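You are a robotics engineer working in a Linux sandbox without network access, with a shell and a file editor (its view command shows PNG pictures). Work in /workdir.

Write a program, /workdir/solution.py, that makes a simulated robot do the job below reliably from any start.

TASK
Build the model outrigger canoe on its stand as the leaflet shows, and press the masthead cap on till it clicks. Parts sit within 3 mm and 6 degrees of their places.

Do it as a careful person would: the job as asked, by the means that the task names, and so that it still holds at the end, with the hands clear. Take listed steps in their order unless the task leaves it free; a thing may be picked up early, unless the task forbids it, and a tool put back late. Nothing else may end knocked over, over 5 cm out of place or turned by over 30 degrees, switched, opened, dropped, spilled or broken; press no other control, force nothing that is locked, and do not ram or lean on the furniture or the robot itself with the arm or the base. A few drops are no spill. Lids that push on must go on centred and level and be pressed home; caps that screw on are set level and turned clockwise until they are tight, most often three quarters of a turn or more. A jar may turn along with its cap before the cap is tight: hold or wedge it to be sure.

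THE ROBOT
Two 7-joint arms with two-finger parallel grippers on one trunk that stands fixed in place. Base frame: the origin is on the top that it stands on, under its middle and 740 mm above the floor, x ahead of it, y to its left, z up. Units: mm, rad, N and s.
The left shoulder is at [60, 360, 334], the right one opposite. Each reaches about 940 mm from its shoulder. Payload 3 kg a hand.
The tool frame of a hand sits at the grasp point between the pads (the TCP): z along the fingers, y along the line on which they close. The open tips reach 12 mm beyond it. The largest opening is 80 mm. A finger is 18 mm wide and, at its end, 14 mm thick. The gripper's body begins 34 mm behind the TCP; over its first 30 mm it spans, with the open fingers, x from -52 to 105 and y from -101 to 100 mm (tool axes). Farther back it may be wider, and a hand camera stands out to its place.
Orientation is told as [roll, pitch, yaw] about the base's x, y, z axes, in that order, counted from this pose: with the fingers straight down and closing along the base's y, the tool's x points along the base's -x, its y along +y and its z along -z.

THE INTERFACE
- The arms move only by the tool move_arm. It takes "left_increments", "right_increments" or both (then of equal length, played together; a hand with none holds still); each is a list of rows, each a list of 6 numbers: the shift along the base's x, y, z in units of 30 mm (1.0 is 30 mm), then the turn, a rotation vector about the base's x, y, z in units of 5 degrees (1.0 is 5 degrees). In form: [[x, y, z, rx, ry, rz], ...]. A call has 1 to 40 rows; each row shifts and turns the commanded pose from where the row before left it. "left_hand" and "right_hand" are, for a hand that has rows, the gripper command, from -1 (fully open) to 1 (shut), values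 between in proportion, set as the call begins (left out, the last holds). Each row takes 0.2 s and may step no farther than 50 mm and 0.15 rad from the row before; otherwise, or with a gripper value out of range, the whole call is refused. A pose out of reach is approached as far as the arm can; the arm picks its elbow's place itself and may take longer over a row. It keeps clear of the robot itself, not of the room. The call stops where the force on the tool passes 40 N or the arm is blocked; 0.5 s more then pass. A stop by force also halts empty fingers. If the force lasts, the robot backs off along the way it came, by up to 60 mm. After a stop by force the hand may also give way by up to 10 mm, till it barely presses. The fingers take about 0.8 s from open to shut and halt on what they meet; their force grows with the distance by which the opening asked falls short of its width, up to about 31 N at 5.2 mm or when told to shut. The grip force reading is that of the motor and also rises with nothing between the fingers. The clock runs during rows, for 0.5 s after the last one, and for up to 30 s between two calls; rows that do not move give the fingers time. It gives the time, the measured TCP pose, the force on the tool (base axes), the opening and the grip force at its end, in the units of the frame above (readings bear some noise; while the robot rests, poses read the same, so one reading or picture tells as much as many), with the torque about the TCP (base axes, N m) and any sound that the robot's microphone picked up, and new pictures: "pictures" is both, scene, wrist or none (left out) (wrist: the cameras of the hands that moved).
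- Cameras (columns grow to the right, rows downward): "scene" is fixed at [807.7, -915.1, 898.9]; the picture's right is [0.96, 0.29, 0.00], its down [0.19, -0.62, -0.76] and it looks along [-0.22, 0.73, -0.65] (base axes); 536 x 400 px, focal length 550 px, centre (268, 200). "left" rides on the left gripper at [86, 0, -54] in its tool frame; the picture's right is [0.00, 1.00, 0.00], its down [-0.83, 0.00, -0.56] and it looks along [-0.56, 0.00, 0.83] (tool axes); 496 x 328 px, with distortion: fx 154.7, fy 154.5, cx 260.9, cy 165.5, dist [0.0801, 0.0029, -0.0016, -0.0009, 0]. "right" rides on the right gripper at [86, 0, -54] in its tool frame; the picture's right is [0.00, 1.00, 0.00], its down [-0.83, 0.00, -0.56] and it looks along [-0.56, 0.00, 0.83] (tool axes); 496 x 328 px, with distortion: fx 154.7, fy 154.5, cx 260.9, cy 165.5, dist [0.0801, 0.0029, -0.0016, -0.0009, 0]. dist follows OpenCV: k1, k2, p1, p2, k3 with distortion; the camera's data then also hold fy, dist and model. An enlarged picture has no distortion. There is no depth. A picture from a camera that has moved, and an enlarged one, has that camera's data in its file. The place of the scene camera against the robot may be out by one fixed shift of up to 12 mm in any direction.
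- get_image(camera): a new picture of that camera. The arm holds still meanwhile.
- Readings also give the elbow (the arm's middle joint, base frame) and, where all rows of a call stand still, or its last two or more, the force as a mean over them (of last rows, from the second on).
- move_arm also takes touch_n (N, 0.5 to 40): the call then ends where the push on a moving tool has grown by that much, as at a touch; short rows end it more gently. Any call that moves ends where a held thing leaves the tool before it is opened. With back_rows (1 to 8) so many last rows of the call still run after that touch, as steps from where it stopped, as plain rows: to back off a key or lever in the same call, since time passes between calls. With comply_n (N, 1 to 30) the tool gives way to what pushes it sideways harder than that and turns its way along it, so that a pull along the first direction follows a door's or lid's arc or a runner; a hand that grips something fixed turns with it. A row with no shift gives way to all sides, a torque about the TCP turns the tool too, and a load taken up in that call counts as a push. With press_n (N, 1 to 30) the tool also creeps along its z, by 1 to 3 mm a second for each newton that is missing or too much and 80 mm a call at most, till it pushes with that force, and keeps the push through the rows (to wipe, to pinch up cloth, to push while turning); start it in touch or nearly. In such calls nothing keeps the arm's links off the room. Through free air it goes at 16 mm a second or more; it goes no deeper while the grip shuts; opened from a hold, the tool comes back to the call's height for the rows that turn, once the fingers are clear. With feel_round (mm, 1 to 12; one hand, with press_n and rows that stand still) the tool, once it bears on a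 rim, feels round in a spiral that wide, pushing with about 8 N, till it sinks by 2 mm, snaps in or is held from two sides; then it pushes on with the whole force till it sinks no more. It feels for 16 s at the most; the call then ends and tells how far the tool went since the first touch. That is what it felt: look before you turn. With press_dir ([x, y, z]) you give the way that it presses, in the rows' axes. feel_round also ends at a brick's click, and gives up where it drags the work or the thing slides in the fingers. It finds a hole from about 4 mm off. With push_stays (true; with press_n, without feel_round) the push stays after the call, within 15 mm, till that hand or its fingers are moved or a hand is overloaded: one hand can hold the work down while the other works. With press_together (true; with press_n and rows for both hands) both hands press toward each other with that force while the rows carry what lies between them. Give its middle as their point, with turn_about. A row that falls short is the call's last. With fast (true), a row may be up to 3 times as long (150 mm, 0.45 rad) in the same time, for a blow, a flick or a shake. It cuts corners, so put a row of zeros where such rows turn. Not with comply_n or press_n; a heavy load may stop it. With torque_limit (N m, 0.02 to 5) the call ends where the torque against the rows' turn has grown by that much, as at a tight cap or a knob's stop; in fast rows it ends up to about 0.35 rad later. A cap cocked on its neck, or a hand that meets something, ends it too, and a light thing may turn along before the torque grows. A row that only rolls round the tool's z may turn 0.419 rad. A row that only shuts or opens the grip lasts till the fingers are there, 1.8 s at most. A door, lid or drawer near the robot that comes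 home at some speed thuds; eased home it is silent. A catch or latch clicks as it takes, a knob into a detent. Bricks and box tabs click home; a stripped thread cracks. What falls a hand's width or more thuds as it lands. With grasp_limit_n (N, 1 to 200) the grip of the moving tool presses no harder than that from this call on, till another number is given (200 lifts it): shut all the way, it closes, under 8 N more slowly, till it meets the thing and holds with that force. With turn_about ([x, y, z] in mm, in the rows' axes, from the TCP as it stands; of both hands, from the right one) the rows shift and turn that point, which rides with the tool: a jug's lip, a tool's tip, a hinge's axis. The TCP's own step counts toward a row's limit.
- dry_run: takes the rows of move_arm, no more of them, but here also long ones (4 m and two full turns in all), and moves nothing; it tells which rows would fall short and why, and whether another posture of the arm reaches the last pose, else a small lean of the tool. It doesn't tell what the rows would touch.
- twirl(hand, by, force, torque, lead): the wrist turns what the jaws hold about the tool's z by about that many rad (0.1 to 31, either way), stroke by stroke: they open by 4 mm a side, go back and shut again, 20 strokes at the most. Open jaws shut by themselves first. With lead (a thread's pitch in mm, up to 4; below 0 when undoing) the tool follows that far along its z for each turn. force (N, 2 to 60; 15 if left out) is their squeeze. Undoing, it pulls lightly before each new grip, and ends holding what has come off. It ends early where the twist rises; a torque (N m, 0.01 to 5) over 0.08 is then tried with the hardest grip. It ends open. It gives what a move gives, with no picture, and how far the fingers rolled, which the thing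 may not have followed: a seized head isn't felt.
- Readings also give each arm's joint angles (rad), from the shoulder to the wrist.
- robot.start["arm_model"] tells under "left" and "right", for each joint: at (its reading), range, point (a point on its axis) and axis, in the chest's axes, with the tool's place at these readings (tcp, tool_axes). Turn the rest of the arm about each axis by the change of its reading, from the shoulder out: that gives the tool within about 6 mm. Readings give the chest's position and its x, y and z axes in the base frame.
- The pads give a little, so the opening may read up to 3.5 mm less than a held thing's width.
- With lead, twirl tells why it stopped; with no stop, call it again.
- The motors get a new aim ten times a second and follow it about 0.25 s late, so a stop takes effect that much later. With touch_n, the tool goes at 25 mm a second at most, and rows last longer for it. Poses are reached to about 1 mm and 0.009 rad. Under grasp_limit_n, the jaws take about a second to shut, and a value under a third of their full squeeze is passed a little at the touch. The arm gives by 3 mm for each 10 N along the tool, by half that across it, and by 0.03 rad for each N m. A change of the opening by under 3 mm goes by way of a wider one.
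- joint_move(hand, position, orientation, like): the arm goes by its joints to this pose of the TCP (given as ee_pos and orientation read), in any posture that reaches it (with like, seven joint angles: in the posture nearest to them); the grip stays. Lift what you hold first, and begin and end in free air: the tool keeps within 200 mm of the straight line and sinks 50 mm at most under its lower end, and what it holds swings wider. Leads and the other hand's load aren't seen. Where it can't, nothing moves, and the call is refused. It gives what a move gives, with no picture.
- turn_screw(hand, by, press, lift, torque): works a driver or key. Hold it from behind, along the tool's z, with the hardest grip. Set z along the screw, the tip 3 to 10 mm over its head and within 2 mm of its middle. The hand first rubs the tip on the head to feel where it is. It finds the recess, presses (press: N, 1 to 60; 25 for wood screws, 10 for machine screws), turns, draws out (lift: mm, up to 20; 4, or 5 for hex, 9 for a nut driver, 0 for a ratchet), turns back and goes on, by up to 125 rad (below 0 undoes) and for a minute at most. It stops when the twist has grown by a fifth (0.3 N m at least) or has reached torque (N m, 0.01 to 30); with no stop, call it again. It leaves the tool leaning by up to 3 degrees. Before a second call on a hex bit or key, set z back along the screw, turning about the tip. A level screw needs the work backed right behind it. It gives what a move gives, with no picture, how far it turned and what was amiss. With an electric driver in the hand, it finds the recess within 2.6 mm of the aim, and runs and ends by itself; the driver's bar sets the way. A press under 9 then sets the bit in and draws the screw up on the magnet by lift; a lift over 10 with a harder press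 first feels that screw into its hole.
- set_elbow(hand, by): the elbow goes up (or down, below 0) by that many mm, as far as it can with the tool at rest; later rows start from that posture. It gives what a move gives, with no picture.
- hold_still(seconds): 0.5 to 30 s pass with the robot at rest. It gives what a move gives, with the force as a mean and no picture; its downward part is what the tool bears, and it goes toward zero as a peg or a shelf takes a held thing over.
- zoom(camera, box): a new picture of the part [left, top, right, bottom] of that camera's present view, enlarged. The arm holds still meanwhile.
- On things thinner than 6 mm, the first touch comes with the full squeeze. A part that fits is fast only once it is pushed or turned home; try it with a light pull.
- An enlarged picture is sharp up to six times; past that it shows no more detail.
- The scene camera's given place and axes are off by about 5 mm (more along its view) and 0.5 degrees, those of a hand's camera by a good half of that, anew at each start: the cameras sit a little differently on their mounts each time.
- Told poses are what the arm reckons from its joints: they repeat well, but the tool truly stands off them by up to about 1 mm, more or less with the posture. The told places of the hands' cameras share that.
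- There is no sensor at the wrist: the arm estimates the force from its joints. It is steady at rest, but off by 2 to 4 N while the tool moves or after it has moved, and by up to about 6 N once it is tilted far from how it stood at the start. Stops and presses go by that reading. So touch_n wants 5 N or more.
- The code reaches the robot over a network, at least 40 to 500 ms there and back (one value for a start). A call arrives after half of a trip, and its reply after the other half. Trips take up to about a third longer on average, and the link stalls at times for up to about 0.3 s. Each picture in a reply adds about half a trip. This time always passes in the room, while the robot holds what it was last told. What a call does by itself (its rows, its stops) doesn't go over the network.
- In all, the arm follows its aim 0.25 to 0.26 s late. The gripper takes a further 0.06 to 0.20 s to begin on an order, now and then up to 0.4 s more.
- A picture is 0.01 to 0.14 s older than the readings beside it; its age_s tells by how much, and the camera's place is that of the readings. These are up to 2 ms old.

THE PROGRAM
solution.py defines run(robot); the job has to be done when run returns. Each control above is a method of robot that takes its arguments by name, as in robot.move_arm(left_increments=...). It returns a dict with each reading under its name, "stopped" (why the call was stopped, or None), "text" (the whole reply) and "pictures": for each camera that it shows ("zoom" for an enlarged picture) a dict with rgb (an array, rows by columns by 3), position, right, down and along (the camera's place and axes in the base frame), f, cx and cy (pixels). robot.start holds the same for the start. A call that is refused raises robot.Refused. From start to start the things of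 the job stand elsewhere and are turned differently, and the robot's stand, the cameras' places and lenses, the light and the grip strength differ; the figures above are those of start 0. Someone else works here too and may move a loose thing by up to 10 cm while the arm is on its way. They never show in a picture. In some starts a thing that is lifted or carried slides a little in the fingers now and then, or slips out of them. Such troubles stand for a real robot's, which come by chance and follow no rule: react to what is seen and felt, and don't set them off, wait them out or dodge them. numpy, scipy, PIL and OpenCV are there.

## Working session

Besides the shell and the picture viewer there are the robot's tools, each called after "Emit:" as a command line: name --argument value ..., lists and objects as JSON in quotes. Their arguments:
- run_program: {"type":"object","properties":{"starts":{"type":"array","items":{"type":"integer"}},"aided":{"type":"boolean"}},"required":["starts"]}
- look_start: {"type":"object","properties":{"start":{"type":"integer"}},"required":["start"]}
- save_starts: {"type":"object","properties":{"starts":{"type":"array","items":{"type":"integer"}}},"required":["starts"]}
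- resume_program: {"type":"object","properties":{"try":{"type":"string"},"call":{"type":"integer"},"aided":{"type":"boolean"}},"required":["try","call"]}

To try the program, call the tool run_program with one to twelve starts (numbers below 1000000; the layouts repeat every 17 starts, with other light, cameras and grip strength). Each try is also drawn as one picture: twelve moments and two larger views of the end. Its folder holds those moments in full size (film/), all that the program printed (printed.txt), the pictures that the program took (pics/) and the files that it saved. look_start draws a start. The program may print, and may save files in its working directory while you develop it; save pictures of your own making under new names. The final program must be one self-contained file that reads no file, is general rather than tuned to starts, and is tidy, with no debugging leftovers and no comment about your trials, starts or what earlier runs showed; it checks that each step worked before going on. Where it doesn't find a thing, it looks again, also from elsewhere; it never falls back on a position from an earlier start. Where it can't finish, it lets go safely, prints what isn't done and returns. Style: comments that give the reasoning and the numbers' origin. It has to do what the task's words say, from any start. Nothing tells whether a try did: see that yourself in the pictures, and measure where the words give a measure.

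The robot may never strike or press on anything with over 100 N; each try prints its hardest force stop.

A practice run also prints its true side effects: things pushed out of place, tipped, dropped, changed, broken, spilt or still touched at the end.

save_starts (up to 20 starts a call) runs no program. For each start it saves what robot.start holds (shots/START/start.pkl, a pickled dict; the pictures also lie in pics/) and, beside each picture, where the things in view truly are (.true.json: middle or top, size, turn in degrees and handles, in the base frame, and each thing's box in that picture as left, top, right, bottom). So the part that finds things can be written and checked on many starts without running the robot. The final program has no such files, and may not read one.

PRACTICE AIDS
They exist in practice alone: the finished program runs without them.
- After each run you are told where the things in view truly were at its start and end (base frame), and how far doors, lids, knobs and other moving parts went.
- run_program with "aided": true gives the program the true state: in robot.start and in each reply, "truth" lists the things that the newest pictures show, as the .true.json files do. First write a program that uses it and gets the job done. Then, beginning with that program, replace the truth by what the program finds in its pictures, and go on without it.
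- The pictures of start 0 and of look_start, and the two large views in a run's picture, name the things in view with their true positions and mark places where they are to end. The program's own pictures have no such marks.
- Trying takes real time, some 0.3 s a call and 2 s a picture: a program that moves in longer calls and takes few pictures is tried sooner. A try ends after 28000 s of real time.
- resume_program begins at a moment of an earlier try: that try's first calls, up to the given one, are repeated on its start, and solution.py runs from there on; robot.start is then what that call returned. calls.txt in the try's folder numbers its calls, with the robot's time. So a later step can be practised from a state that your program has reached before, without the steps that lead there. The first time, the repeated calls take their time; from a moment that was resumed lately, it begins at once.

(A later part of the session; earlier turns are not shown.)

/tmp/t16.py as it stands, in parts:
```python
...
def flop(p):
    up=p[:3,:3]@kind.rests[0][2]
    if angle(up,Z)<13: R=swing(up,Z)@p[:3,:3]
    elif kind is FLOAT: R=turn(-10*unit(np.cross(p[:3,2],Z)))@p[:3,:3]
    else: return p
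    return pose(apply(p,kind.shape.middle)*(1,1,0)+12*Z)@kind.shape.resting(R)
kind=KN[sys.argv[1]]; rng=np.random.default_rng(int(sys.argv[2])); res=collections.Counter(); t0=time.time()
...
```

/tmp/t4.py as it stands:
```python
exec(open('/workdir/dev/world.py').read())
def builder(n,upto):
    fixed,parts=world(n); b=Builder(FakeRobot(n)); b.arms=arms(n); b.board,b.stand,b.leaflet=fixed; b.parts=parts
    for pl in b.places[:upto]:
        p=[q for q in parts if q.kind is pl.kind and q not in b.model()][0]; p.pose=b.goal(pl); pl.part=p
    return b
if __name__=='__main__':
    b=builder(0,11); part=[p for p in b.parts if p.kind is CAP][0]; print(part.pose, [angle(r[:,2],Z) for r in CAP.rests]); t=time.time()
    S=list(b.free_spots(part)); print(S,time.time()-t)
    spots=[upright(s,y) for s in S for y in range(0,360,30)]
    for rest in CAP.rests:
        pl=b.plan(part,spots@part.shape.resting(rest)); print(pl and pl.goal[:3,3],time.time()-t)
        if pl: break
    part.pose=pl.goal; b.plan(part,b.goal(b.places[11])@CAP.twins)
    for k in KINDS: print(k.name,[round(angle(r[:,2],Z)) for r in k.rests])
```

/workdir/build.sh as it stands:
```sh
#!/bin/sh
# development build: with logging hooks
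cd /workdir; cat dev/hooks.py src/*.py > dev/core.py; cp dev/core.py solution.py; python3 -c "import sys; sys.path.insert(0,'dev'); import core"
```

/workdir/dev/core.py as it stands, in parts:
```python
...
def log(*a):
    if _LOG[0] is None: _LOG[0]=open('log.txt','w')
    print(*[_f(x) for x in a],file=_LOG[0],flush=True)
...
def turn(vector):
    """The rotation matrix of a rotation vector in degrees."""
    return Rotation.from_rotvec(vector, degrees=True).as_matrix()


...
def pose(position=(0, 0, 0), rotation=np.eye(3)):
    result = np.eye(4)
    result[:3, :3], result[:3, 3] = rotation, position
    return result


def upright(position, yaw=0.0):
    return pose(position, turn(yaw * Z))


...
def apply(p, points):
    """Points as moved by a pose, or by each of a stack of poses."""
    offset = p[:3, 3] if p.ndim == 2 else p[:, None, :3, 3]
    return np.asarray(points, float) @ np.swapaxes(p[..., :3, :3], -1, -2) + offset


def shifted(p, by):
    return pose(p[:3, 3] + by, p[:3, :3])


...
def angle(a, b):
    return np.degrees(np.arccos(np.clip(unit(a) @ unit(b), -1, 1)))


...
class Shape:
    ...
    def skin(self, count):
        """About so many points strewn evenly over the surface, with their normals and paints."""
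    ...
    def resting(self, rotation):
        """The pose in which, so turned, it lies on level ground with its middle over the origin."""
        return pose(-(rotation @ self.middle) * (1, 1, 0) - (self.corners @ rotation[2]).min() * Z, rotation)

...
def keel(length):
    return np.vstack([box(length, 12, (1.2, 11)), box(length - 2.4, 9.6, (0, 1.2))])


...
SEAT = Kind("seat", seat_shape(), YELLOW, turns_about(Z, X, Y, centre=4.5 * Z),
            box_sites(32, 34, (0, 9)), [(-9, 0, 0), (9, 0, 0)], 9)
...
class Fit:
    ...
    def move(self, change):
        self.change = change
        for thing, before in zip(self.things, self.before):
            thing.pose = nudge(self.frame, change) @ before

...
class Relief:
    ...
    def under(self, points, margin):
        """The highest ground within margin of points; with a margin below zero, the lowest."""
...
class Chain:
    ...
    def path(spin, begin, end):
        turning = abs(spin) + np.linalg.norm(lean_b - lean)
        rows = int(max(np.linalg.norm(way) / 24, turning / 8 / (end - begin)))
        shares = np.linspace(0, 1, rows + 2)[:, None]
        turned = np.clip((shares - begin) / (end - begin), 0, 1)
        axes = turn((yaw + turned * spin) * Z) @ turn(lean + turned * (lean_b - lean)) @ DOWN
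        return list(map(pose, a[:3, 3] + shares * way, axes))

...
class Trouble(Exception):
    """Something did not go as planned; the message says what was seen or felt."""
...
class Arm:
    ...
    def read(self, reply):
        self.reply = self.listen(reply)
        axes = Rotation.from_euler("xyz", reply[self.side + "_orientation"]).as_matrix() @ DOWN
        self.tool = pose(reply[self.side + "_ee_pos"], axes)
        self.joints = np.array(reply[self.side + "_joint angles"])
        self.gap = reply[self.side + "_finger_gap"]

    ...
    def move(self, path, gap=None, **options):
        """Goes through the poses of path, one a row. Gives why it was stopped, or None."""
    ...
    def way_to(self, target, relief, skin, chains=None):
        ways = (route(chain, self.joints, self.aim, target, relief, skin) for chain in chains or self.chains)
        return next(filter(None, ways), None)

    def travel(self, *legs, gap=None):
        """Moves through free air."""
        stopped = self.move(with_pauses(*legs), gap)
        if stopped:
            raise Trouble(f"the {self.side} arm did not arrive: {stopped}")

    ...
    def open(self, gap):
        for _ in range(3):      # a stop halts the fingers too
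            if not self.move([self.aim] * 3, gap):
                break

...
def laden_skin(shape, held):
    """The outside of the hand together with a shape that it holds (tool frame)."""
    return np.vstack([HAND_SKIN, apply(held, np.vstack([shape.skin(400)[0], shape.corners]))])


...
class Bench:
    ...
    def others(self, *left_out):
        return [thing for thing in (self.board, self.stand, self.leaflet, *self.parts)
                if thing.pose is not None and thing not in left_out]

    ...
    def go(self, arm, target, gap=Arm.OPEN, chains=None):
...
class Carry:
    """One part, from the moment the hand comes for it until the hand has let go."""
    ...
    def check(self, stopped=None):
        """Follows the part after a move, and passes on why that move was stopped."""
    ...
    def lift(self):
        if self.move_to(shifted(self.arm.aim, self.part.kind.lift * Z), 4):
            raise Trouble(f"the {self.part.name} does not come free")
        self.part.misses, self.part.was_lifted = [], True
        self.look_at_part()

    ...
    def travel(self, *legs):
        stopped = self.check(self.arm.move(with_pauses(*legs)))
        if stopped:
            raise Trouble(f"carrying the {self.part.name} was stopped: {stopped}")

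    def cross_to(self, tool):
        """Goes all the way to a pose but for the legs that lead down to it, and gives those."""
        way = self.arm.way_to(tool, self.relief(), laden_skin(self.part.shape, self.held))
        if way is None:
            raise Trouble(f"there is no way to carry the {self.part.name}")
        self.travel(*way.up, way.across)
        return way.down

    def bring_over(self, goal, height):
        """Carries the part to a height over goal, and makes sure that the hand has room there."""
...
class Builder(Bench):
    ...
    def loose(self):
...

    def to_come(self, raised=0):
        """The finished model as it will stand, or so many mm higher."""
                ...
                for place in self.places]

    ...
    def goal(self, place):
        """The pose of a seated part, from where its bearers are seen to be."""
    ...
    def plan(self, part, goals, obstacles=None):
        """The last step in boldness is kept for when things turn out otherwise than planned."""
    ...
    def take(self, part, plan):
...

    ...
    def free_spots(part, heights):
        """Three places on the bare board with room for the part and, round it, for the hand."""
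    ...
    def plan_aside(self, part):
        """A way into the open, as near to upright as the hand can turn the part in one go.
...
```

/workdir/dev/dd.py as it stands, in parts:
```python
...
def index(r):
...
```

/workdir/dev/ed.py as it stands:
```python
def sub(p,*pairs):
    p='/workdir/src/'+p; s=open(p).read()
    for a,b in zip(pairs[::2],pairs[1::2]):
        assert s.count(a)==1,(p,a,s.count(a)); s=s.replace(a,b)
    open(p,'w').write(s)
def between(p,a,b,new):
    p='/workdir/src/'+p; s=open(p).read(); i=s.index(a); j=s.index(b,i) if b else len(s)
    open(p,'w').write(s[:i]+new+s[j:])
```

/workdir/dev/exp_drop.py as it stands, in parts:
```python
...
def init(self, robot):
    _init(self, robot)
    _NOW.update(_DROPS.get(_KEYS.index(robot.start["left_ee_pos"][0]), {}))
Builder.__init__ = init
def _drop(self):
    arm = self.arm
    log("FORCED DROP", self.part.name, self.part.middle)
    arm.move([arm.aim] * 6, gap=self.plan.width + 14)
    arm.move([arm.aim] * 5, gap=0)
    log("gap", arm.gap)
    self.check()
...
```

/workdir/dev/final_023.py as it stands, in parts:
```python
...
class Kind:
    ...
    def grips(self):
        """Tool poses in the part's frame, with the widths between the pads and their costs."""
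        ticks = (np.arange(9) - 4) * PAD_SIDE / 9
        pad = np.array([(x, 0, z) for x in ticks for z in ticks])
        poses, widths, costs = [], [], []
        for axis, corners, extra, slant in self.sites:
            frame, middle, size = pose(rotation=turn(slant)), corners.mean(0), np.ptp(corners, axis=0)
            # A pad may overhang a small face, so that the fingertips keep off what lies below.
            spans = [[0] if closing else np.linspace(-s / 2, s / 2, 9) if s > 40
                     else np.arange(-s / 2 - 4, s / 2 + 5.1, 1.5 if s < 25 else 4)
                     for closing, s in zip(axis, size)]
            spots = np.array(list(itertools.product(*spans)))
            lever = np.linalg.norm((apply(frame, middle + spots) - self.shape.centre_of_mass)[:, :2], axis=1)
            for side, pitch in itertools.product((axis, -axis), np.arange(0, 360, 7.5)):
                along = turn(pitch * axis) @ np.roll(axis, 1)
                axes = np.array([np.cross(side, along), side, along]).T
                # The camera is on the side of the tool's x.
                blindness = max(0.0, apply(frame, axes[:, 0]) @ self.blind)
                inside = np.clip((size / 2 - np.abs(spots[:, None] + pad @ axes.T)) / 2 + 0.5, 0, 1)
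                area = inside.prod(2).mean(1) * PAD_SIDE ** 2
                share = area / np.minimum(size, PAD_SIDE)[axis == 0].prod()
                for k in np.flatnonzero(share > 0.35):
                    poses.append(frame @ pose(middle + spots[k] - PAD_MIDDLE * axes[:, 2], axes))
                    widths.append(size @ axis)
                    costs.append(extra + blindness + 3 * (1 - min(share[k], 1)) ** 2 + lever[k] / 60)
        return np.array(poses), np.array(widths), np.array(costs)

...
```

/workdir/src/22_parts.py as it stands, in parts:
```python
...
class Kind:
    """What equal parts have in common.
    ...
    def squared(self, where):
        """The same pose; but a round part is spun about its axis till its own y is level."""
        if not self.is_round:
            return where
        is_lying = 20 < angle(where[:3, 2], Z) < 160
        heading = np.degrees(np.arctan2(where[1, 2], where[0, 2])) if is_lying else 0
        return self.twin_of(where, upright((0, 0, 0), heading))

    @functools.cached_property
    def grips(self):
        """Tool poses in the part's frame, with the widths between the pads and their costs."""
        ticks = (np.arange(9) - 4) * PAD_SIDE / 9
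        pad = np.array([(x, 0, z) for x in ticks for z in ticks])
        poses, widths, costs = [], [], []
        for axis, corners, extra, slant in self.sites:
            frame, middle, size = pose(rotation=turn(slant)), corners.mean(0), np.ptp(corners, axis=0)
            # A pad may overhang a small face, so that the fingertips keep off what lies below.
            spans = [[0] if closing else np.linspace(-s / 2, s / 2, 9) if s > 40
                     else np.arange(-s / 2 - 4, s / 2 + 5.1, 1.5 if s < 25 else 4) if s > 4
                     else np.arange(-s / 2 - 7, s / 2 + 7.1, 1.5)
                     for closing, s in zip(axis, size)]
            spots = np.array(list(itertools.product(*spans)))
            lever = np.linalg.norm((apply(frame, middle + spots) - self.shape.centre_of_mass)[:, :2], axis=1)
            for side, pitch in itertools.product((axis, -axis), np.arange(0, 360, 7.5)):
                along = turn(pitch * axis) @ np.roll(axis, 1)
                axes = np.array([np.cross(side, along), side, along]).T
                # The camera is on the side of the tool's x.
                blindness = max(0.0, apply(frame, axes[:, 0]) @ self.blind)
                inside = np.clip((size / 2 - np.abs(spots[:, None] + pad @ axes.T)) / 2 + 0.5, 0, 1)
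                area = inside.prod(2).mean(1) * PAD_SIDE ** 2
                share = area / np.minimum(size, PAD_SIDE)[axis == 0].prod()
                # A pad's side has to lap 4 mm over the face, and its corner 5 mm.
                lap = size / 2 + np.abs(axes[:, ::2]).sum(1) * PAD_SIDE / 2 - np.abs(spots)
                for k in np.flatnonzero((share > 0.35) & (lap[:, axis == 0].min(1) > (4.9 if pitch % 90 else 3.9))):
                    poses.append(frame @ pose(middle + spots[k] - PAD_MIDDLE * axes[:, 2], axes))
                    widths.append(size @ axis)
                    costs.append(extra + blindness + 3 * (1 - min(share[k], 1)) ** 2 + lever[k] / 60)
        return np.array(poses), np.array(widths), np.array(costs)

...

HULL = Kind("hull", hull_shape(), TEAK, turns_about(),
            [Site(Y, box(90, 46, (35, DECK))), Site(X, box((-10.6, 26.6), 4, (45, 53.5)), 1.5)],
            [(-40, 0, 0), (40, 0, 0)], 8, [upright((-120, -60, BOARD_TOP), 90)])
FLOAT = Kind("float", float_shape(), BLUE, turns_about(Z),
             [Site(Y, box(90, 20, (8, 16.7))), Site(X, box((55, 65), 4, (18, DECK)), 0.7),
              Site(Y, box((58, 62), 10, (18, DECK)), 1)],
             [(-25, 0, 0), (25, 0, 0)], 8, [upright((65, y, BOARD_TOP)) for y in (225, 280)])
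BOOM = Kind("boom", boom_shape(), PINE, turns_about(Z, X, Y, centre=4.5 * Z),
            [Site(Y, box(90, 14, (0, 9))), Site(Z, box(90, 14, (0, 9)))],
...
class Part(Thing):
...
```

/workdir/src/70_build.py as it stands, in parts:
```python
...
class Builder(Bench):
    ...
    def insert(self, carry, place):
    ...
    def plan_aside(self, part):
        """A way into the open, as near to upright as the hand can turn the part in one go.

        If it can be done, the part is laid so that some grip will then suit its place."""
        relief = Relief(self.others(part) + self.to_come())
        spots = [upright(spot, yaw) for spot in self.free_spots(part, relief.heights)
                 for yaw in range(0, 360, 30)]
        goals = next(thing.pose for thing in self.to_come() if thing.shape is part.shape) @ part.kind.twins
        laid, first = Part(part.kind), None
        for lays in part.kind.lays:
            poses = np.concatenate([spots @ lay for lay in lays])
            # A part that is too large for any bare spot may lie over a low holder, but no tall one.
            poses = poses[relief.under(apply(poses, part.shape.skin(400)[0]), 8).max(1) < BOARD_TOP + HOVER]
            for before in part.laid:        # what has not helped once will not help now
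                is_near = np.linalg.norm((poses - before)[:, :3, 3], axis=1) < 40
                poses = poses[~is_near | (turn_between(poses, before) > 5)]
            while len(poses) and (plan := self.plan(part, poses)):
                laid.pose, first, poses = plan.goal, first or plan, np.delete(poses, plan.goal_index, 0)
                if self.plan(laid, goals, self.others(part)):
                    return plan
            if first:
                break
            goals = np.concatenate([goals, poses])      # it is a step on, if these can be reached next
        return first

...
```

```bash
cd /workdir; cat src/60_bench.py
```

```text
# ----------------------------------------------------------------------------------------------
# The bench: both arms, and where everything is.
# ----------------------------------------------------------------------------------------------

FLAT = np.array([1, 1, 0.01, 0.01, 0.01, 0.25])     # spread of a big thing that lies flat, per mm

# Scores. Fits to the thing itself reach 0.75 to 0.98, fits to other edges about 0.2 to 0.5.
GLIMPSED, SEEN, CERTAIN = 0.5, 0.65, 0.88


class Bench:
    def __init__(self, robot):
        self.sounds = []
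        self.barred = []        # tool poses at which an arm has failed to arrive
        self.arms = [Arm(robot, side, self.sounds) for side in ("left", "right")]
        self.board, self.stand = Thing("board", BOARD), Thing("stand", STAND)
        self.leaflet = Thing("leaflet", LEAFLET)
        # Big parts come first: once they are known, their paints no longer mislead.
        self.parts = [Part(kind) for kind in (SAIL, HULL, FLOAT, FLOAT, MAST, BOOM, BOOM, RUDDER,
                                              BLOCK, TILLER, SEAT, CAP)]

    def others(self, *left_out):
        return [thing for thing in (self.board, self.stand, self.leaflet, *self.parts)
                if thing.pose is not None and thing not in left_out]

    def by_nearness(self, point):
        return sorted(self.arms, key=lambda arm: np.linalg.norm(arm.shoulder - point)
                      - 60 * (not arm.is_parked))

    # Moving about. Only one arm is out at a time, so the two never meet.

    def go(self, arm, target, gap=Arm.OPEN, chains=None):
        way = arm.way_to(target, Relief(self.others()), HAND_SKIN, chains)
        if way is None:
            return False
        for other in self.arms:
            if other is not arm and target is not arm.parking:
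                self.park(other)
        if way.up:
            arm.travel(*way.up)
        arm.travel(way.across, *way.down, gap=gap)
        return True

    def venture(self, arm, vantage, chains=None):
        """Goes to a vantage, unless it is much like one that has turned out to be out of reach."""
        if not any(np.linalg.norm((vantage - tool)[:3, 3]) < 80 and turn_between(vantage, tool) < 45
                   for tool in self.barred):
            with reported():
                return self.go(arm, vantage, chains=chains)
            self.barred.append(vantage)
        return False

    def park(self, arm):
        if not arm.is_parked:
            if not self.go(arm, arm.parking):
                arm.rise(arm.parking[2, 3])
            arm.straighten()

    def park_both(self):
        for arm in self.arms:
            self.park(arm)

    # The first look round.

    def find_stand(self):
        """Finds the board with the stand on it: from the parking places, else from farther out too."""
        views = []
        bare = [[(x, y, BOARD_TOP) for x in range(-150, 151, 10)]
                for y in range(-340, 341, 10) if abs(y) > 110]
        for ahead, inward, yaw in ((0, 0, 0), (150, 150, -30), (100, 50, -90)):
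            for arm in self.arms:
                lookout = pose(arm.parking[:3, 3] + (ahead, -inward * arm.outward, 0),
                               turn(yaw * arm.outward * Z) @ DOWN)
                arm.travel(line(arm.aim, lookout))
                views.append(arm.look())
            self.board.pose = find_board(views)
            self.stand.pose = self.board.pose @ STAND_ON_BOARD
            for arm, view in zip(self.arms, views[-2:]):
                colours, inside = from_above(view, view.rgb, apply(self.board.pose, bare))
                arm.grey = view.grey = np.median(colours[inside] if inside.any() else view.rgb[0], 0)
            fit = Fit([self.board, self.stand], views[-2:], [], 8 * FLAT)
            log("board", fit.score, fit.count, self.board.pose[:3, 3])
            # The more views the colours were matched in, the less is asked of the edges.
            if fit.score > GLIMPSED - 0.03 * (len(views) - 2):
                return
        raise Trouble("the board with the stand is nowhere to be seen")

    def survey(self):
        for arm in self.arms:
            arm.rise(arm.parking[2, 3])
            arm.travel(line(arm.aim, arm.parking), gap=Arm.OPEN)
            arm.straighten()
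        self.find_stand()
        views, fronts = [], []
        for arm in self.arms:
            self.park_both()
            views += self.calibrate(arm)
            arm.rise(340)       # it ends facing the leaflet, which is 265 mm high
            fronts.append(arm.look())
        Fit([self.board], views, [self.stand], 0.5 * FLAT, search=False)
        views = views + self.overview()
        for kind in dict.fromkeys(part.kind for part in self.parts):
            for part, home in zip([p for p in self.parts if p.kind is kind], kind.homes):
                evidence = Evidence(views, self.others(part))
                part.is_measured = choose(part, [self.board.pose @ home], evidence, 1.5) > SEEN
                if not part.is_measured:
                    part.pose = None
        self.find_leaflet(fronts + [arm.look() for arm in self.arms])
        self.guess_missing(views)

    def overview(self):
        self.park_both()
        return [view for arm in self.arms for view in self.tiles(arm)]

    def take_stock(self, parts):
        """Looks whether some parts still lie where they did, since others may have moved them."""
        views = self.overview()
        for part in filter(lambda part: part.pose is not None, parts):
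            # A worth of zero means hidden; well below that, other colours show in its place.
            worth = Evidence(views, self.others(part)).worth(part.shape, part.pose[None])[0]
            log("stock", part.name, worth)
            if worth < -0.05:
                part.pose, part.is_measured = None, False
        self.guess_missing(views)

    def tiles(self, arm):
        """Four pictures of the arm's half of the board and of the table round it."""
        return [arm.look(self.board.pose[:3, 3] + box(x, np.multiply(y, arm.outward), 0))
                for x in ((-330, -50), (-80, 200)) for y in ((-20, 290), (250, 560))]

    def find_leaflet(self, views):
        """It stands just behind the board, on the robot's side, and faces it."""
        found = []
        for x, y in itertools.product((-190, -220), range(-90, 91, 30)):
            self.leaflet.pose = self.board.pose @ pose((x, y, 0))
            for mm in (12, 4):
                fit = Fit([self.leaflet], views, self.others(), mm * FLAT)
            found.append((fit.score, self.leaflet.pose))
        _, self.leaflet.pose = max(found, key=lambda match: match[0])
        log("leaflet", self.leaflet.middle, turn_of(self.leaflet.pose[:3, :3]), sorted(f[0] for f in found))
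        dump("leaflet", self.leaflet, views, self)

    def calibrate(self, arm):
        """Finds how the camera truly sits on its hand, from four views of the stand.

        The stand lies level at a known height, which gives the camera's height and tilt; turning
        the hand gives its offset, and shifting the hand gives its turn."""
        views, tools, fits = [], [], []
        # 235 mm keeps the fingertips over the sail, wherever that may be.
        for height, yaw in itertools.product((235, 275), (30, -30, -90, -150)):
            if len(views) == 4 and len(fits) >= 3:      # else it looks again from higher up
                break
            axes = turn(yaw * arm.outward * Z) @ DOWN
            tool = pose(self.stand.pose[:3, 3] * (1, 1, 0) + 30 * axes[:, 0] + height * Z, axes)
            if not views:
                arm.travel(line(arm.aim, shifted(tool, 100 * Z)))
            arm.travel(line(arm.aim, tool))
            views.append(arm.look(around(self.stand.corners, 15)))
            tools.append(arm.tool)
            both = [self.stand, self.board]
            Fit(both, views[-1:], [], (6, 6, 4, 0.4, 0.4, 1.5), self.stand.pose)
            fit = Fit(both[:1], views[-1:], both, (3, 3, 3, 1, 1, 1), self.stand.pose, search=False)
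            if fit.score > 0.5:
                fits.append((arm.tool, inverse(views[-1].pose) @ self.stand.pose,
                             fit.covariance + np.diag([Fit.ARM_ERROR] * 3 + [0.06] * 3) ** 2))
        if len(fits) < 3:
            raise Trouble(f"the {arm.side} camera does not make out the stand")
        level = upright((*self.stand.pose[:2, 3], STAND_ON_BOARD[2, 3]),
                        turn_of(self.stand.pose[:3, :3])[2])

        def unpack(x):
            return arm.mount @ pose(x[:3], turn(x[3:6])), level @ upright((*x[6:8], 0), x[8])

        def misses(x):
            mount, stand = unpack(x)
            return np.concatenate([x[:6] / (3, 3, 6, 0.4, 0.4, 0.4)] + [
                np.linalg.solve(np.linalg.cholesky(covariance), difference(tool @ mount @ seen, stand))
                for tool, seen, covariance in fits])

        x = least_squares(misses, np.zeros(9), loss="soft_l1").x
        arm.mount, self.stand.pose = unpack(x)
        log("mount", x, self.stand.pose[:3, 3], len(fits))
        self.board.pose = self.stand.pose @ inverse(STAND_ON_BOARD)
        for view, tool in zip(views, tools):
            view.pose = tool @ arm.mount
        return views

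    # Looking for one part.

    def leads(self, part, views):
        """Poses near which the views suggest the part, the likeliest first."""
        evidence, relief = Evidence(views, self.others(part)), Relief(self.others(part))
        leads, middle, reach = [], self.board.pose[:2, 3] - (80, 0), (340, 550)     # the table's top
        for spot in evidence.spots(part.kind, relief, middle, reach, 5):
            worth, where = ways_to_lie(part.kind, spot, evidence)[0]
            if worth > 0.05 and (np.abs(apply(where, part.shape.middle)[:2] - middle) < reach).all():
                # Wood in shade has the colours of some parts, but not their edges.
                leads.append((worth * choose(Part(part.kind), [where], evidence, 3), where))
        log("leads", part.name, [(worth, apply(where, part.shape.middle)) for worth, where in leads])
        return [where for _, where in sorted(leads, key=lambda lead: -lead[0])]

    def guess_missing(self, views):
        """A first idea of where the loose parts are, so that the arms keep clear of them."""
        for part in self.parts:
            if part.pose is None:
                part.pose = next(iter(self.leads(part, views)), None)

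    def vantages(self, arm, thing):
        """Tool poses from which the camera sees a thing, the best first."""
        relief, others = Relief(self.others()), self.others(thing)
        points, normals, _ = thing.shape.skin(160)
        points, normals = apply(thing.pose, points), normals @ thing.pose[:3, :3].T
        options = []
        for yaw, far in itertools.product(range(0, 360, 30), (0, 50, 120, 200)):
            axes = turn(yaw * Z) @ DOWN
            # 25 degrees off plumb is well clear of the fingers, which begin at 50.
            distance = far + 140 + thing.shape.radius / 2
            eye = thing.middle + distance * (turn(25 * axes[:, 1]).T @ Z)
            tool = pose(eye - axes @ arm.mount[:3, 3], axes)
            if relief.room(apply(tool, HAND_SKIN), 2 * TRAVEL_MARGIN) > 0:
                sights = (points - eye)[((points - eye) * normals).sum(1) < 0]
                fingers = Thing("fingers", fingers_shape(Arm.OPEN), tool)
                hidden = cast(others + [fingers], eye, unit(sights))[0] < np.linalg.norm(sights, axis=1) - 3
                turning = angle(axes[:, 0], arm.aim[:3, 0])
                options.append((3 * hidden.mean() + far / 150 + turning / 300, tool))
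        return [tool for _, tool in sorted(options, key=lambda option: option[0])]

    def go_round(self, thing):
        """Takes a camera to two sides of a thing, at least 75 degrees apart; gives the arm at each."""
        arm, first = self.by_nearness(thing.middle)[0], None
        for _ in range(2):
            for chain, tool in itertools.product(arm.chains, self.vantages(arm, thing)):
                if (first is None or angle(tool[:3, 0], first) > 75) and self.venture(arm, tool, [chain]):
                    first = tool[:3, 0]
                    yield arm
                    break

    def other_guesses(self, part, evidence):
        """Sets of poses for a part that is not as last seen: swung round, lying flat or leaning."""
        spot = next(evidence.spots(part.kind, Relief(evidence.known), part.middle[:2], (25, 25), 1))
        if part.kind is SAIL:       # on its post or on the mast
            swung = pose(part.pose[:3, 3]) @ ROUND @ pose(rotation=part.pose[:3, :3])
            yield [swung[evidence.worth(part.shape, swung).argmax()]], 5
        for may_lean in (False, True):
            matches = ways_to_lie(part.kind, spot, evidence, may_lean)[:10]
            yield [where for worth, where in matches if worth > max(0.0, matches[0][0] - 0.2)], 3
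        # A fit may have stuck where it suits only one of the views.
        for shakes in np.random.default_rng(0).normal(size=(2, 10, 6)):
            yield list(strewn(part.shape, part.pose, shakes * np.repeat((part.shape.radius / 9, 9), 3))), 5

    def make_out(self, part):
        """Fits a part to its close views, and gives the score."""
        evidence = Evidence(part.views, self.others(part))
        score, further = choose(part, [part.pose], evidence, 2), self.other_guesses(part, evidence)
        for guesses, mm in further if score < CERTAIN else []:
            choose(part, [part.pose] + guesses, evidence, mm)
            score = choose(part, [part.pose], evidence, 1.5)
            if score >= CERTAIN:
                break
        if part.kind is MAST:       # its shaft looks the same either way round
            score = choose(part, part.pose @ turns_about(X, centre=67.5 * Z), evidence, 1.5)
        return score

    def inspect(self, part):
        """Looks closely at where a part is thought to be. Tells whether it is there."""
        before = part.pose
        for _ in range(2):
            aimed_at = part.middle
            part.views = [arm.look(around(part.corners, 22)) for arm in self.go_round(part)]
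            score = self.make_out(part) if part.views else 0
            log("inspect", part.name, score, part.middle, part.pose[:3, 2], turn_of(part.pose[:3, :3]))
            dump("inspect", part, part.views, self)
            # If it lies well off the aim, the pictures may have cut some of it off.
            if score < GLIMPSED or np.linalg.norm(part.middle - aimed_at) < 15:
                break
        part.is_measured = score >= SEEN
        if not part.is_measured:
            part.pose = before
        return part.is_measured

    def sweeps(self, last_seen):
        """Sets of pictures in which to look for a part: from here, from afar, then from all round."""
        for arm in self.arms:
            if not arm.is_parked and last_seen is not None:
                arm.rise(240)
                yield [arm.look(around(last_seen, 150) * (1, 1, 0))]
        yield self.overview()
        for arm in self.arms:
            for x, y, yaw in ((60, 100, -150), (60, 400, -150), (-60, 200, 70)):
                place = self.board.pose[:3, 3] + (x, y * arm.outward, 330)
                if self.venture(arm, pose(place, turn(yaw * arm.outward * Z) @ DOWN)):
                    yield self.tiles(arm)

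    def locate(self, part):
        """Makes sure where a part is now, searching farther and farther if it has moved."""
        last_seen = None if part.pose is None else part.middle
        if last_seen is not None and self.inspect(part):
            return
        tried = []
        for views in self.sweeps(last_seen):
            for lead in self.leads(part, views)[:3]:
                part.pose, part.is_measured = lead, False
                if sum(np.linalg.norm(part.middle - other) < 12 for other in tried) < 2:
                    tried.append(part.middle)
                    if self.inspect(part):
                        return
        part.pose = None
        raise Trouble(f"the {part.name} is nowhere to be seen")
```

```bash
cd /workdir; mkdir -p dev/src_lean && cp src/*.py dev/src_lean/; python3 - <<'E'
import sys; sys.path.insert(0,'dev')
from ed import *
between('22_parts.py','''    @functools.cached_property
    def lays(self):''','''
HULL = Kind(''','')
sub('22_parts.py','''BOOM = Kind("boom"''','''# So near the ground, the hand cannot turn a fallen float all the way upright in one go. At a lean of
# 34 degrees it bears on both walls of its cradle, with its body's edge and with its keel.
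PROPPED = [home @ twin @ pose((0, 8.2, 8), turn(-34 * X)) @ pose((0, -10, -8))
           for home in FLOAT.homes for twin in FLOAT.twins]
BOOM = Kind("boom"''')
sub('70_build.py','''        laid, first = Part(part.kind), None
        for lays in part.kind.lays:
            poses = np.concatenate([spots @ lay for lay in lays])
''','''        lays = [spots @ part.shape.resting(rest) for rest in part.kind.rests]
        if part.kind is FLOAT:
            lays.insert(1, self.board.pose @ PROPPED)
        laid, first = Part(part.kind), None
        for poses in lays:
''')
E
sed -n 95,106p src/22_parts.py; ./build.sh
sed -e 's/elif kind is FLOAT: R=/elif kind is FLOAT and angle(up,Z)>60: R=/' /tmp/t16.py > /tmp/t17.py
(timeout 400 python3 /tmp/t17.py float 1 240 v 2>&1 | tail -n 30 > /tmp/o1.txt &
timeout 400 python3 /tmp/t17.py float 2 240 v 2>&1 | tail -n 30 > /tmp/o2.txt; wait); cat /tmp/o1.txt /tmp/o2.txt
```

```text
        heights = -(normals @ centre + hull.planes[:, 3])
        # Nothing stays balanced with its weight higher up than the hull has on its keel.
        stable = (hull.outside(centre + heights[:, None] * normals) < 1e-3) & (heights < 33)
        downs = []
        for down in normals[stable][np.argsort(heights[stable].round(1) + normals[stable, 2] / 50)]:
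            # If a tilt of 8 degrees lowers its weight, a push of 4 degrees topples it.
            tilted = unit(lathe([(2 * np.tan(np.radians(8)), 1)])) @ swing(Z, down).T
            level, *tipped = ((hull.points - centre) @ np.vstack([down, tilted]).T).max(0)
            is_new = all(angle(self.twins[:, :3, :3] @ down, other).min() > 20 for other in downs)
            if is_new and min(tipped) > level - 0.01:
                downs.append(down)
        return [self.squared(pose(rotation=swing(down, -Z)))[:3, :3]
8 [142. -24.  44.] up [ 0.5  0.9 -0.1] a3.9 1.1 aok 8
11 [136.  45.  47.] up [ 0.5  0.9 -0.1] a4.9 1.4 aok 4
6 [ 71. 106.  78.] up [0. 1. 0.] a4.0 1.0 aok 10
6 [ 86. 169.  87.] up [-0.6 -0.   0.8] 1.9 ok 2
11 [130.  35.  41.] up [0.1 1.  0.1] a4.3 1.2 aok 4
15 [ 77. 149.  70.] up [0.6 0.8 0.1] 4.3 ok 2
8 [115.  73.  34.] up [-0.  1.  0.] a2.8 2.3 aok 9
4 [ 81. 142.  77.] up [-0.5 -0.6  0.6] 2.8 ok 0
1 [127.   9.  65.] up [-0.5  0.   0.9] 1.7 ok 1
10 [ 84. 211.  33.] up [ 0.2  1.  -0. ] a2.1 a1.9 a3.3 2.6 aaaok 18
15 [ 76. 185.  32.] up [-0.  -0.8  0.5] a3.5 1.4 aok 8
14 [ 46. 289.  40.] up [-0.  1. -0.] a4.0 2.6 aok 6
11 [68. 78. 78.] up [0. 1. 0.] 3.6 ok 2
4 [ 24. 233.  46.] up [0.2 0.7 0.7] 2.9 ok 1
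1 [ 41. 385.  14.] up [ 0.1  1.  -0.2] a1.9 a2.5 a2.1 a3.4 a2.1 a2.1 aaaaaa 116
10 [102. 170.  33.] up [ 0.1  1.  -0. ] a2.0 a1.9 a3.3 2.6 aaaok 19
15 [134. -10.  34.] up [-0.  1. -0.] a4.0 2.8 aok 7
1 [ 47. 389.  30.] up [-0.1 -0.5  0.9] 2.3 ok 0
4 [104.  22.  65.] up [ 0.4  0.9 -0.2] a4.1 1.4 aok 5
10 [122. 122.  63.] up [-0.5  0.1  0.9] 1.7 ok 1
11 [121.  73.  43.] up [ 0.  -0.9  0.5] 2.9 ok 1
5 [179. 297.  20.] up [-0.   1.  -0.2] a2.3 a3.7 2.3 aaok 12
[('aaaaaa', 1), ('aaaok', 2), ('aaok', 1), ('aok', 9), ('ok', 9)]
14 [ 79. 163.  30.] up [-0.1  1.  -0.1] STUCK 12
16 [ 72. 190.  31.] up [0.  0.9 0.4] a2.3 2.6 aok 21
7 [94. 52. 51.] up [-0.   0.5  0.8] 2.4 ok 0
10 [ 87. 167.  69.] up [-0.3  0.6  0.8] 2.5 ok 2
13 [  8. 168.  58.] up [ 0.3  0.9 -0.3] a2.6 a3.3 2.6 aaok 10
3 [ 86. -37.  67.] up [0.3 0.9 0.3] a3.3 1.9 aok 7
2 [ 61. 252.  44.] up [-0.1  0.5  0.9] 2.4 ok 0
5 [141. 304.  20.] up [ 0.   1.  -0.2] a2.9 a2.1 a3.5 2.6 aaaok 26
4 [166. 121.  28.] up [-0.1  1.   0. ] a5.4 1.4 aok 5
7 [109.  73.  58.] up [ 0.3  0.9 -0.3] a5.7 1.4 aok 5
9 [ 27. 265.  32.] up [-0.1  1.   0. ] STUCK 10
8 [63. 33. 78.] up [0. 1. 0.] a2.6 2.3 aok 6
11 [ 61. 189.  57.] up [-0.3 -0.4  0.9] 1.9 ok 1
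1 [ 64. 192.  33.] up [-0.2  1.  -0.1] a2.8 a3.5 a2.1 a2.3 a2.1 a4.1 aaaaaa 109
9 [127.  69.  43.] up [-0.   0.9  0.5] 3.6 ok 2
8 [93. 55. 90.] up [-0.6 -0.   0.8] 1.9 ok 1
2 [102. 153.  73.] up [-0.5 -0.4  0.8] 2.6 ok 2
16 [193.  29.  32.] up [-0.1  0.5  0.8] 2.4 ok 0
6 [141. 132.  55.] up [-0.4  0.3  0.9] 2.4 ok 2
8 [131.  67.  47.] up [0.5 0.9 0.1] a3.0 2.3 aok 4
13 [ 41. 263.  32.] up [0.  1.  0.1] STUCK 5
13 [56. 48. 78.] up [-0.  1.  0.] a4.0 1.9 aok 6
[('STUCK', 3), ('aaaaaa', 1), ('aaaok', 1), ('aaok', 1), ('aok', 7), ('ok', 9)]
```

```bash
cd /workdir; cat > /tmp/t18.py <<'E'
exec(open('/tmp/t17.py').read().split("kind=KN[sys.argv[1]]")[0])
kind=FLOAT; mode=sys.argv[1]; res=collections.Counter()
cr=list(core.PROPPED)
rim=[upright((0,0,0),yaw)@pose((x,-half-17,0),turn(-68.5*X))@pose((0,-10,-8)) for yaw,half,xs in ((0,360,(-90,90)),(180,360,(-90,90)),(90,170,(-270,270)),(-90,170,(-270,270))) for x in xs]
core.PROPPED={'c':cr,'r':rim,'b':cr+rim}[mode[0]]
for n in range(17):
    rng=np.random.default_rng(n); upto=1+n%2
    b=builder(n,upto); part=[p for p in b.loose() if p.kind is kind][0]; R=Relief(b.others(part)); g=b.goal(b.places[upto])
    while True:
        p=b.board.pose@upright((rng.uniform(-100,200),rng.uniform(100,450),12),rng.uniform(0,360))@kind.shape.resting(turn(100*X))
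        u=R.under(apply(p,kind.shape.skin(400)[0]),1)
        if u.max()<12.5: break
    part.pose=shifted(p,(u.max()-12)*Z)
    desc=f'{n} {(part.middle-b.board.pose[:3,3]).round()}'; r=''; t=time.time()
    for k in range(7):
        pl=b.plan(part,np.concatenate([b.goal(q)@kind.twins for q in b.places[upto:3]]))
        if pl: r+=f'ok'; desc+=f' {pl.cost:.1f}'; break
        q=b.plan_aside(part)
        if q: r+='a'; part.laid.append(q.goal); part.pose=flop(q.goal); desc+=f' a{q.cost:.1f}/{angle(q.goal[:3,2],Z):.0f}'
        elif part.has_lacked_room: r+='STUCK'; break
        part.has_lacked_room=True
    res[r]+=1
    print(desc,r,round(time.time()-t),flush=True)
print(mode,sorted(res.items()))
E
(timeout 570 python3 /tmp/t18.py r > /tmp/o1.txt 2>&1 &
timeout 570 python3 /tmp/t18.py b > /tmp/o2.txt 2>&1; wait); tail -n 18 /tmp/o1.txt /tmp/o2.txt
```

```text
==> /tmp/o1.txt <==
0 [-95. 385.  20.] a3.5/68 3.4 aok 9
1 [ 54. 433.   8.] a3.8/68 a4.3/0 1.4 aaok 39
2 [-72. 310.  20.] a2.5/68 3.5 aok 7
3 [187. 199.  20.] a2.8/68 a2.8/68 a2.1/90 a2.8/68 4.0 aaaaok 30
4 [ 63. 416.   8.] a2.3/68 a3.9/0 2.1 aaok 14
5 [142. 383.  20.] a2.3/68 a3.3/0 1.4 aaok 107
6 [ 12. 446.   8.] a2.1/90 a2.3/68 3.9 aaok 8
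7 [ 88. 414.  20.] a2.2/68 a4.8/0 1.1 aaok 44
8 [ -2. 446.  20.] a3.8/68 3.3 aok 10
9 [161. 200.  20.] a2.8/68 a2.7/68 a4.2/0 1.1 aaaok 49
10 [187. 173.  20.] a2.0/90 a3.2/68 3.9 aaok 10
11 [  6. 307.  20.] a2.0/90 a4.2/68 4.0 aaok 8
12 [-25. 431.  20.] a2.4/68 a2.9/68 a2.0/68 3.9 aaaok 27
13 [159. 399.  20.] a2.3/68 a3.0/68 a2.6/90 a2.3/68 4.0 aaaaok 32
14 [149. 226.  20.] a2.4/90 a2.3/68 a3.6/0 1.2 aaaok 14
15 [108. 386.  20.] a2.0/90 a2.3/68 4.0 aaok 15
16 [162. 399.  20.] a1.9/90 a2.7/68 3.4 aaok 17
r [('aaaaok', 2), ('aaaok', 3), ('aaok', 9), ('aok', 3)]

==> /tmp/o2.txt <==
0 [-95. 385.  20.] a3.5/68 3.4 aok 10
1 [ 54. 433.   8.] a3.8/68 a4.3/0 1.4 aaok 38
2 [-72. 310.  20.] a2.5/68 3.5 aok 7
3 [187. 199.  20.] a2.8/68 a2.8/68 a2.1/90 a2.8/68 4.0 aaaaok 34
4 [ 63. 416.   8.] a3.3/34 2.3 aok 7
5 [142. 383.  20.] a2.9/34 3.2 aok 12
6 [ 12. 446.   8.] a2.1/90 a2.3/68 3.9 aaok 8
7 [ 88. 414.  20.] a2.2/68 a4.8/0 1.1 aaok 43
8 [ -2. 446.  20.] a4.0/34 2.3 aok 3
9 [161. 200.  20.] a2.8/68 a2.7/68 a4.2/0 1.1 aaaok 53
10 [187. 173.  20.] a2.0/90 a3.2/68 3.9 aaok 11
11 [  6. 307.  20.] a2.0/90 a4.7/34 2.3 aaok 7
12 [-25. 431.  20.] a2.4/68 a2.9/68 a2.0/68 3.9 aaaok 30
13 [159. 399.  20.] a3.0/34 3.9 aok 11
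14 [149. 226.  20.] a2.4/90 a2.3/68 a3.6/0 1.2 aaaok 15
15 [108. 386.  20.] a3.1/34 3.9 aok 7
16 [162. 399.  20.] a1.9/90 a2.7/68 3.4 aaok 15
b [('aaaaok', 1), ('aaaok', 3), ('aaok', 6), ('aok', 7)]
```

```bash
cd /workdir; cp src/22_parts.py /tmp/22_wide.py; python3 - <<'E'
import sys; sys.path.insert(0,'dev')
from ed import *
sub('22_parts.py','''1.5 if s < 25 else 4) if s > 4
                     else np.arange(-s / 2 - 7, s / 2 + 7.1, 1.5)
''','''1.5 if s < 25 else 4)
''')
between('22_parts.py','''                # A pad's side has to lap''','''                    poses.append(frame''','''                for k in np.flatnonzero(share > 0.35):
''')
E
./build.sh; (timeout 570 python3 /tmp/t18.py b > /tmp/o1.txt 2>&1 ; wait); tail -n 18 /tmp/o1.txt
```

```text
0 [-95. 385.  20.] a3.5/68 3.4 aok 10
1 [ 54. 433.   8.] a3.8/68 a4.3/0 1.4 aaok 32
2 [-72. 310.  20.] a2.5/68 3.5 aok 7
3 [187. 199.  20.] a3.2/68 a2.8/68 a2.1/90 a2.8/68 4.0 aaaaok 32
4 [ 63. 416.   8.] a2.3/68 a3.9/0 2.1 aaok 13
5 [142. 383.  20.] a2.9/34 3.2 aok 10
6 [ 12. 446.   8.] a2.1/90 a2.3/68 3.9 aaok 6
7 [ 88. 414.  20.] a2.9/34 3.7 aok 10
8 [ -2. 446.  20.] a4.0/34 2.3 aok 2
9 [161. 200.  20.] a3.2/68 a2.7/68 a4.2/0 1.1 aaaok 36
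10 [187. 173.  20.] a2.0/90 a3.8/68 3.9 aaok 7
11 [  6. 307.  20.] a2.0/90 a2.0/90 a2.3/68 4.0 aaaok 8
12 [-25. 431.  20.] a2.4/68 a2.9/68 a2.0/68 3.9 aaaok 22
13 [159. 399.  20.] a3.0/34 3.9 aok 8
14 [149. 226.  20.] a2.4/90 a2.3/68 a3.6/0 1.2 aaaok 10
15 [108. 386.  20.] a3.1/34 3.9 aok 6
16 [162. 399.  20.] a1.9/90 a3.7/68 3.4 aaok 9
b [('aaaaok', 1), ('aaaok', 4), ('aaok', 5), ('aok', 7)]
```

```bash
cd /workdir; python3 - <<'E'
import sys; sys.path.insert(0,'dev')
from ed import *
between('22_parts.py','# So near the ground, the hand cannot','BOOM = Kind','''# So near the ground, the hand can seldom turn a fallen float upright in one go. It lies part of the way
# up with its body on the table, 17 mm from the board, and its posts on the rim (board's frame).
PROPPED = [upright((0, 0, 0), yaw) @ pose((x, -half - 17, 0), turn(-68.5 * X)) @ pose((0, -10, -8))
           for yaw, half, end in ((0, 360, 90), (90, 170, 270), (180, 360, 90), (270, 170, 270))
           for x in (-end, end)]
''')
E
./build.sh; sed -n 108,124p src/22_parts.py; cat src/50_arm.py | sed -n 1,166p
```

```text
            [Site(Y, box(90, 46, (35, DECK))), Site(X, box((-10.6, 26.6), 4, (45, 53.5)), 1.5)],
            [(-40, 0, 0), (40, 0, 0)], 8, [upright((-120, -60, BOARD_TOP), 90)])
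FLOAT = Kind("float", float_shape(), BLUE, turns_about(Z),
             [Site(Y, box(90, 20, (8, 16.7))), Site(X, box((55, 65), 4, (18, DECK)), 0.7),
              Site(Y, box((58, 62), 10, (18, DECK)), 1)],
             [(-25, 0, 0), (25, 0, 0)], 8, [upright((65, y, BOARD_TOP)) for y in (225, 280)])
# So near the ground, the hand can seldom turn a fallen float upright in one go. It lies part of the way
# up with its body on the table, 17 mm from the board, and its posts on the rim (board's frame).
PROPPED = [upright((0, 0, 0), yaw) @ pose((x, -half - 17, 0), turn(-68.5 * X)) @ pose((0, -10, -8))
           for yaw, half, end in ((0, 360, 90), (90, 170, 270), (180, 360, 90), (270, 170, 270))
           for x in (-end, end)]
BOOM = Kind("boom", boom_shape(), PINE, turns_about(Z, X, Y, centre=4.5 * Z),
            [Site(Y, box(90, 14, (0, 9))), Site(Z, box(90, 14, (0, 9)))],
            [(-80, 0, 0), (80, 0, 0)], 13, [upright((70, y, 19)) for y in (-255, -305)])
SEAT = Kind("seat", seat_shape(), YELLOW, turns_about(Z, X, Y, centre=4.5 * Z),
            box_sites(32, 34, (0, 9)), [(-9, 0, 0), (9, 0, 0)], 9)
BLOCK = Kind("mast block", block_shape(), DARK, turns_about(Z, X, Y, centre=9 * Z),
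# ----------------------------------------------------------------------------------------------
# One arm with its hand and camera.
# ----------------------------------------------------------------------------------------------

class Trouble(Exception):
    """Something did not go as planned; the message says what was seen or felt."""


class Dropped(Trouble):
    """A part has fallen, and may have knocked others."""


@contextlib.contextmanager
def reported():
    """Prints any trouble and goes on."""
    try:
        yield
    except Trouble as trouble:
        print(trouble)
        log("TROUBLE", trouble)


def with_pauses(*legs):
    """The arm lags by a row and a half, so it waits for two at the end of each leg."""
    return [tool for leg in legs for tool in leg + leg[-1:] * 2]


class Arm:
    OPEN = 80.0

    def __init__(self, robot, side, sounds):
        self.robot, self.side = robot, side
        self.sounds = sounds                # all that the microphone has picked up, word by word
        start = robot.start
        chest = pose(start["chest position"], np.transpose(start["chest axes"]))
        # The full margins are given up, step by step, only where there is no way with them.
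        self.chains = [Chain(start["arm_model"][side], chest, caution) for caution in (1, 0.6, 0.3)]
        self.shoulder = self.chains[0].points[0]
        self.read(start)
        self.aim = self.tool                # rows count from the last aim, not from the tool
        self.lens = start["pictures"][side]
        self.mount = inverse(self.tool) @ told_pose(self.lens)
        self.grey = None                    # the board's colour in this camera
        self.station = None                 # stands for the present pose once the arm is at rest
        # Out of the other arm's way, and higher than anything on the table.
        self.outward = np.sign(self.shoulder[1])
        self.parking = pose(self.shoulder * (1, 1, 0) + (330, 70 * self.outward, 370), DOWN)
        self.is_parked = False

    def listen(self, reply):
        self.sounds += re.findall(r"\w+", str(reply.get("heard") or ""))
        log_reply(reply)
        return reply

    def read(self, reply):
        self.reply = self.listen(reply)
        axes = Rotation.from_euler("xyz", reply[self.side + "_orientation"]).as_matrix() @ DOWN
        self.tool = pose(reply[self.side + "_ee_pos"], axes)
        self.joints = np.array(reply[self.side + "_joint angles"])
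        self.gap = reply[self.side + "_finger_gap"]

    def call(self, control, **arguments):
        try:
            self.read(control(**arguments))
        except self.robot.Refused as refusal:
            raise Trouble(f"the {self.side} arm refused: {refusal}") from refusal

    def move(self, path, gap=None, **options):
        """Goes through the poses of path, one a row. Gives why it was stopped, or None."""
        self.station, self.is_parked = None, False
        if gap is not None:
            options[self.side + "_hand"] = float(np.clip(1 - 2 * gap / self.OPEN, -1, 1))
        for first in range(0, len(path), 40):
            aims = [self.aim, *path[first:first + 40]]
            rows = [np.r_[(b - a)[:3, 3] / 30, turn_of(b[:3, :3] @ a[:3, :3].T) / 5].tolist()
                    for a, b in zip(aims, aims[1:])]
            self.call(self.robot.move_arm, **{self.side + "_increments": rows}, **options)
            if self.reply["stopped"] or "press_n" in options:   # either one shifts the robot's aim
                self.aim = self.tool
                return self.reply["stopped"]
            self.aim = aims[-1]
            # A miss this large is more than the arm gives under any push here: a row has fallen short.
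            mm, degrees = np.linalg.norm(difference(self.aim, self.tool).reshape(2, 3), axis=1)
            if mm > 15 or degrees > 6:
                self.aim = self.tool
                return f"short by {mm:.0f} mm and {degrees:.0f} degrees"
        return None

    def way_to(self, target, relief, skin, chains=None):
        ways = (route(chain, self.joints, self.aim, target, relief, skin) for chain in chains or self.chains)
        return next(filter(None, ways), None)

    def travel(self, *legs, gap=None):
        """Moves through free air."""
        stopped = self.move(with_pauses(*legs), gap)
        if stopped:
            raise Trouble(f"the {self.side} arm did not arrive: {stopped}")

    def ease_to(self, target, start, **options):
        """Comes to target in stages, from start mm (a vector) beside it.

        Friction leaves the tool up to 2.5 mm off its aim, and by much the same as long as it keeps
        going one way. So each stage aims off by what the stage before it missed."""
        lead = np.eye(4)
        for share in (1, 0.6, 0.3, 0):
            path = line(self.aim, shifted(target, share * start) @ lead, 5)
            stopped = self.move(path + path[-1:], **options)
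            if stopped:
                return stopped
            lead = inverse(self.tool) @ self.aim
        log("  eased", (self.tool - target)[:3, 3], difference(target, self.tool)[3:], (self.aim - self.tool)[:3, 3])
        return None

    def open(self, gap):
        for _ in range(3):      # a stop halts the fingers too
            if not self.move([self.aim] * 3, gap):
                break

    def settle(self):
        """The arm creeps on for a second or so after a move; pictures need it at rest."""
        for _ in range(0 if self.station else 5):
            before = self.tool
            self.read(self.robot.hold_still(seconds=0.5))
            if np.abs(difference(before, self.tool)).max() < 0.25:
                break
        self.station = self.station or object()

    def rise(self, height):
        """Goes straight up to a height, or as far toward it as the arm reaches."""
        if self.aim[2, 3] < height:
            with contextlib.suppress(Trouble):
                self.travel(line(self.aim, shifted(self.aim, (height - self.aim[2, 3]) * Z)))

    def straighten(self):
        """Undoes the twist that the upper arm and forearm gather from move to move."""
        like = self.joints * (0, 1, 0, 1, 0, 1, 0)
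        self.call(self.robot.joint_move, hand=self.side, position=self.parking[:3, 3].tolist(),
                  orientation=[0, 0, 0], like=like.tolist())
        self.aim, self.station, self.is_parked = self.parking, None, True

    def look(self, points=None, load=None):
        """A picture that is enlarged as far as it can be with these points in it."""
        self.settle()
        where = self.tool @ self.mount
        size = np.array(self.lens["rgb"].shape[1::-1], float)
        low, span = np.zeros(2), size
        if points is not None:
            local = apply(inverse(where), points)
            slopes = np.clip(local[:, :2] / np.maximum(local[:, 2:], 1), -2, 2)
            slopes *= 1 + self.lens.get("dist", [0])[0] * (slopes ** 2).sum(1, keepdims=True)
            pixels = np.clip(slopes * self.lens["f"] + (self.lens["cx"], self.lens["cy"]), 0, size)
            span = size * np.clip((np.ptp(pixels, axis=0) / size).max(), 1 / 6, 1)
            low = np.clip((pixels.min(0) + pixels.max(0) - span) / 2, 0, size - span)
        corners = np.r_[low, low + span].round().tolist()
        reply = self.listen(self.robot.zoom(camera=self.side, box=corners))
        hand = [Thing("fingers", fingers_shape(round(self.gap)), self.tool)]
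        if load:
            hand.append(Thing(load.name, load.shape, load.pose))
        return View(reply["pictures"]["zoom"], where, self.grey, hand, self.station)


def around(points, margin):
    """The points, each moved by margin along and against every axis."""
    return (np.reshape(points, (-1, 1, 3)) + margin * np.vstack([np.eye(3), -np.eye(3)])).reshape(-1, 3)
```

```bash
cd /workdir; cat > dev/exp_float.py <<'E'


_KEYS = [494.6, 494.0, 605.7, 527.2, 622.4, 530.6, 646.3, 473.9, 546.8, 507.2, 570.1, 549.2, 477.4, 502.1, 663.8, 455.4, 461.5]
_NOW = {"n": 0}
_init = Builder.__init__
def init(self, robot):
    _init(self, robot)
    self.places = self.places
    _NOW["start"] = _KEYS.index(robot.start["left_ee_pos"][0])
Builder.__init__ = init
def _drop(self):
    arm = self.arm
    log("FORCED DROP", self.part.name, self.part.middle)
    arm.move([arm.aim] * 6, gap=self.plan.width + 14)
    arm.move([arm.aim] * 5, gap=0)
    log("gap", arm.gap)
    self.check()
_put_in = Builder.put_in
def put_in(self, part, places):
    if part.kind is FLOAT and not part.was_lifted:
        _NOW["n"] += 1
        if (_NOW["n"] + _NOW["start"]) % 2:
            relief = Relief(self.others(part) + self.to_come())
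            spots = [upright(spot, yaw) for spot in self.free_spots(part, relief.heights) for yaw in range(0, 360, 30)]
            plan = self.plan(part, spots @ shifted(part.shape.resting(turn(45 * X)), 15 * Z))
            carry = self.take(part, plan); carry.lift(); carry.bring_over(plan.goal, 18); _drop(carry)
        else:
            _NOW["float"] = (0.25, 0.5, 0.7)[_NOW["start"] % 3]
    return _put_in(self, part, places)
Builder.put_in = put_in
def cross_to(self, tool):
    way = self.arm.way_to(tool, self.relief(), laden_skin(self.part.shape, self.held))
    if way is None:
        raise Trouble(f"there is no way to carry the {self.part.name}")
    share = _NOW.pop(self.part.name, None)
    if share is not None:
        self.travel(*way.up, way.across[:max(1, int(share * len(way.across)))])
        _drop(self)
        return self.cross_to(tool)
    self.travel(*way.up, way.across)
    return way.down
Carry.cross_to = cross_to
_work = Builder.work_on
def work_on(self, place):
    if place.kind is SEAT:
        place.tries = 99
    else:
        _work(self, place)
Builder.work_on = work_on
E
cat dev/core.py dev/exp_float.py > solution.py; python3 -c "import solution"
```

```text
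(no output)
```

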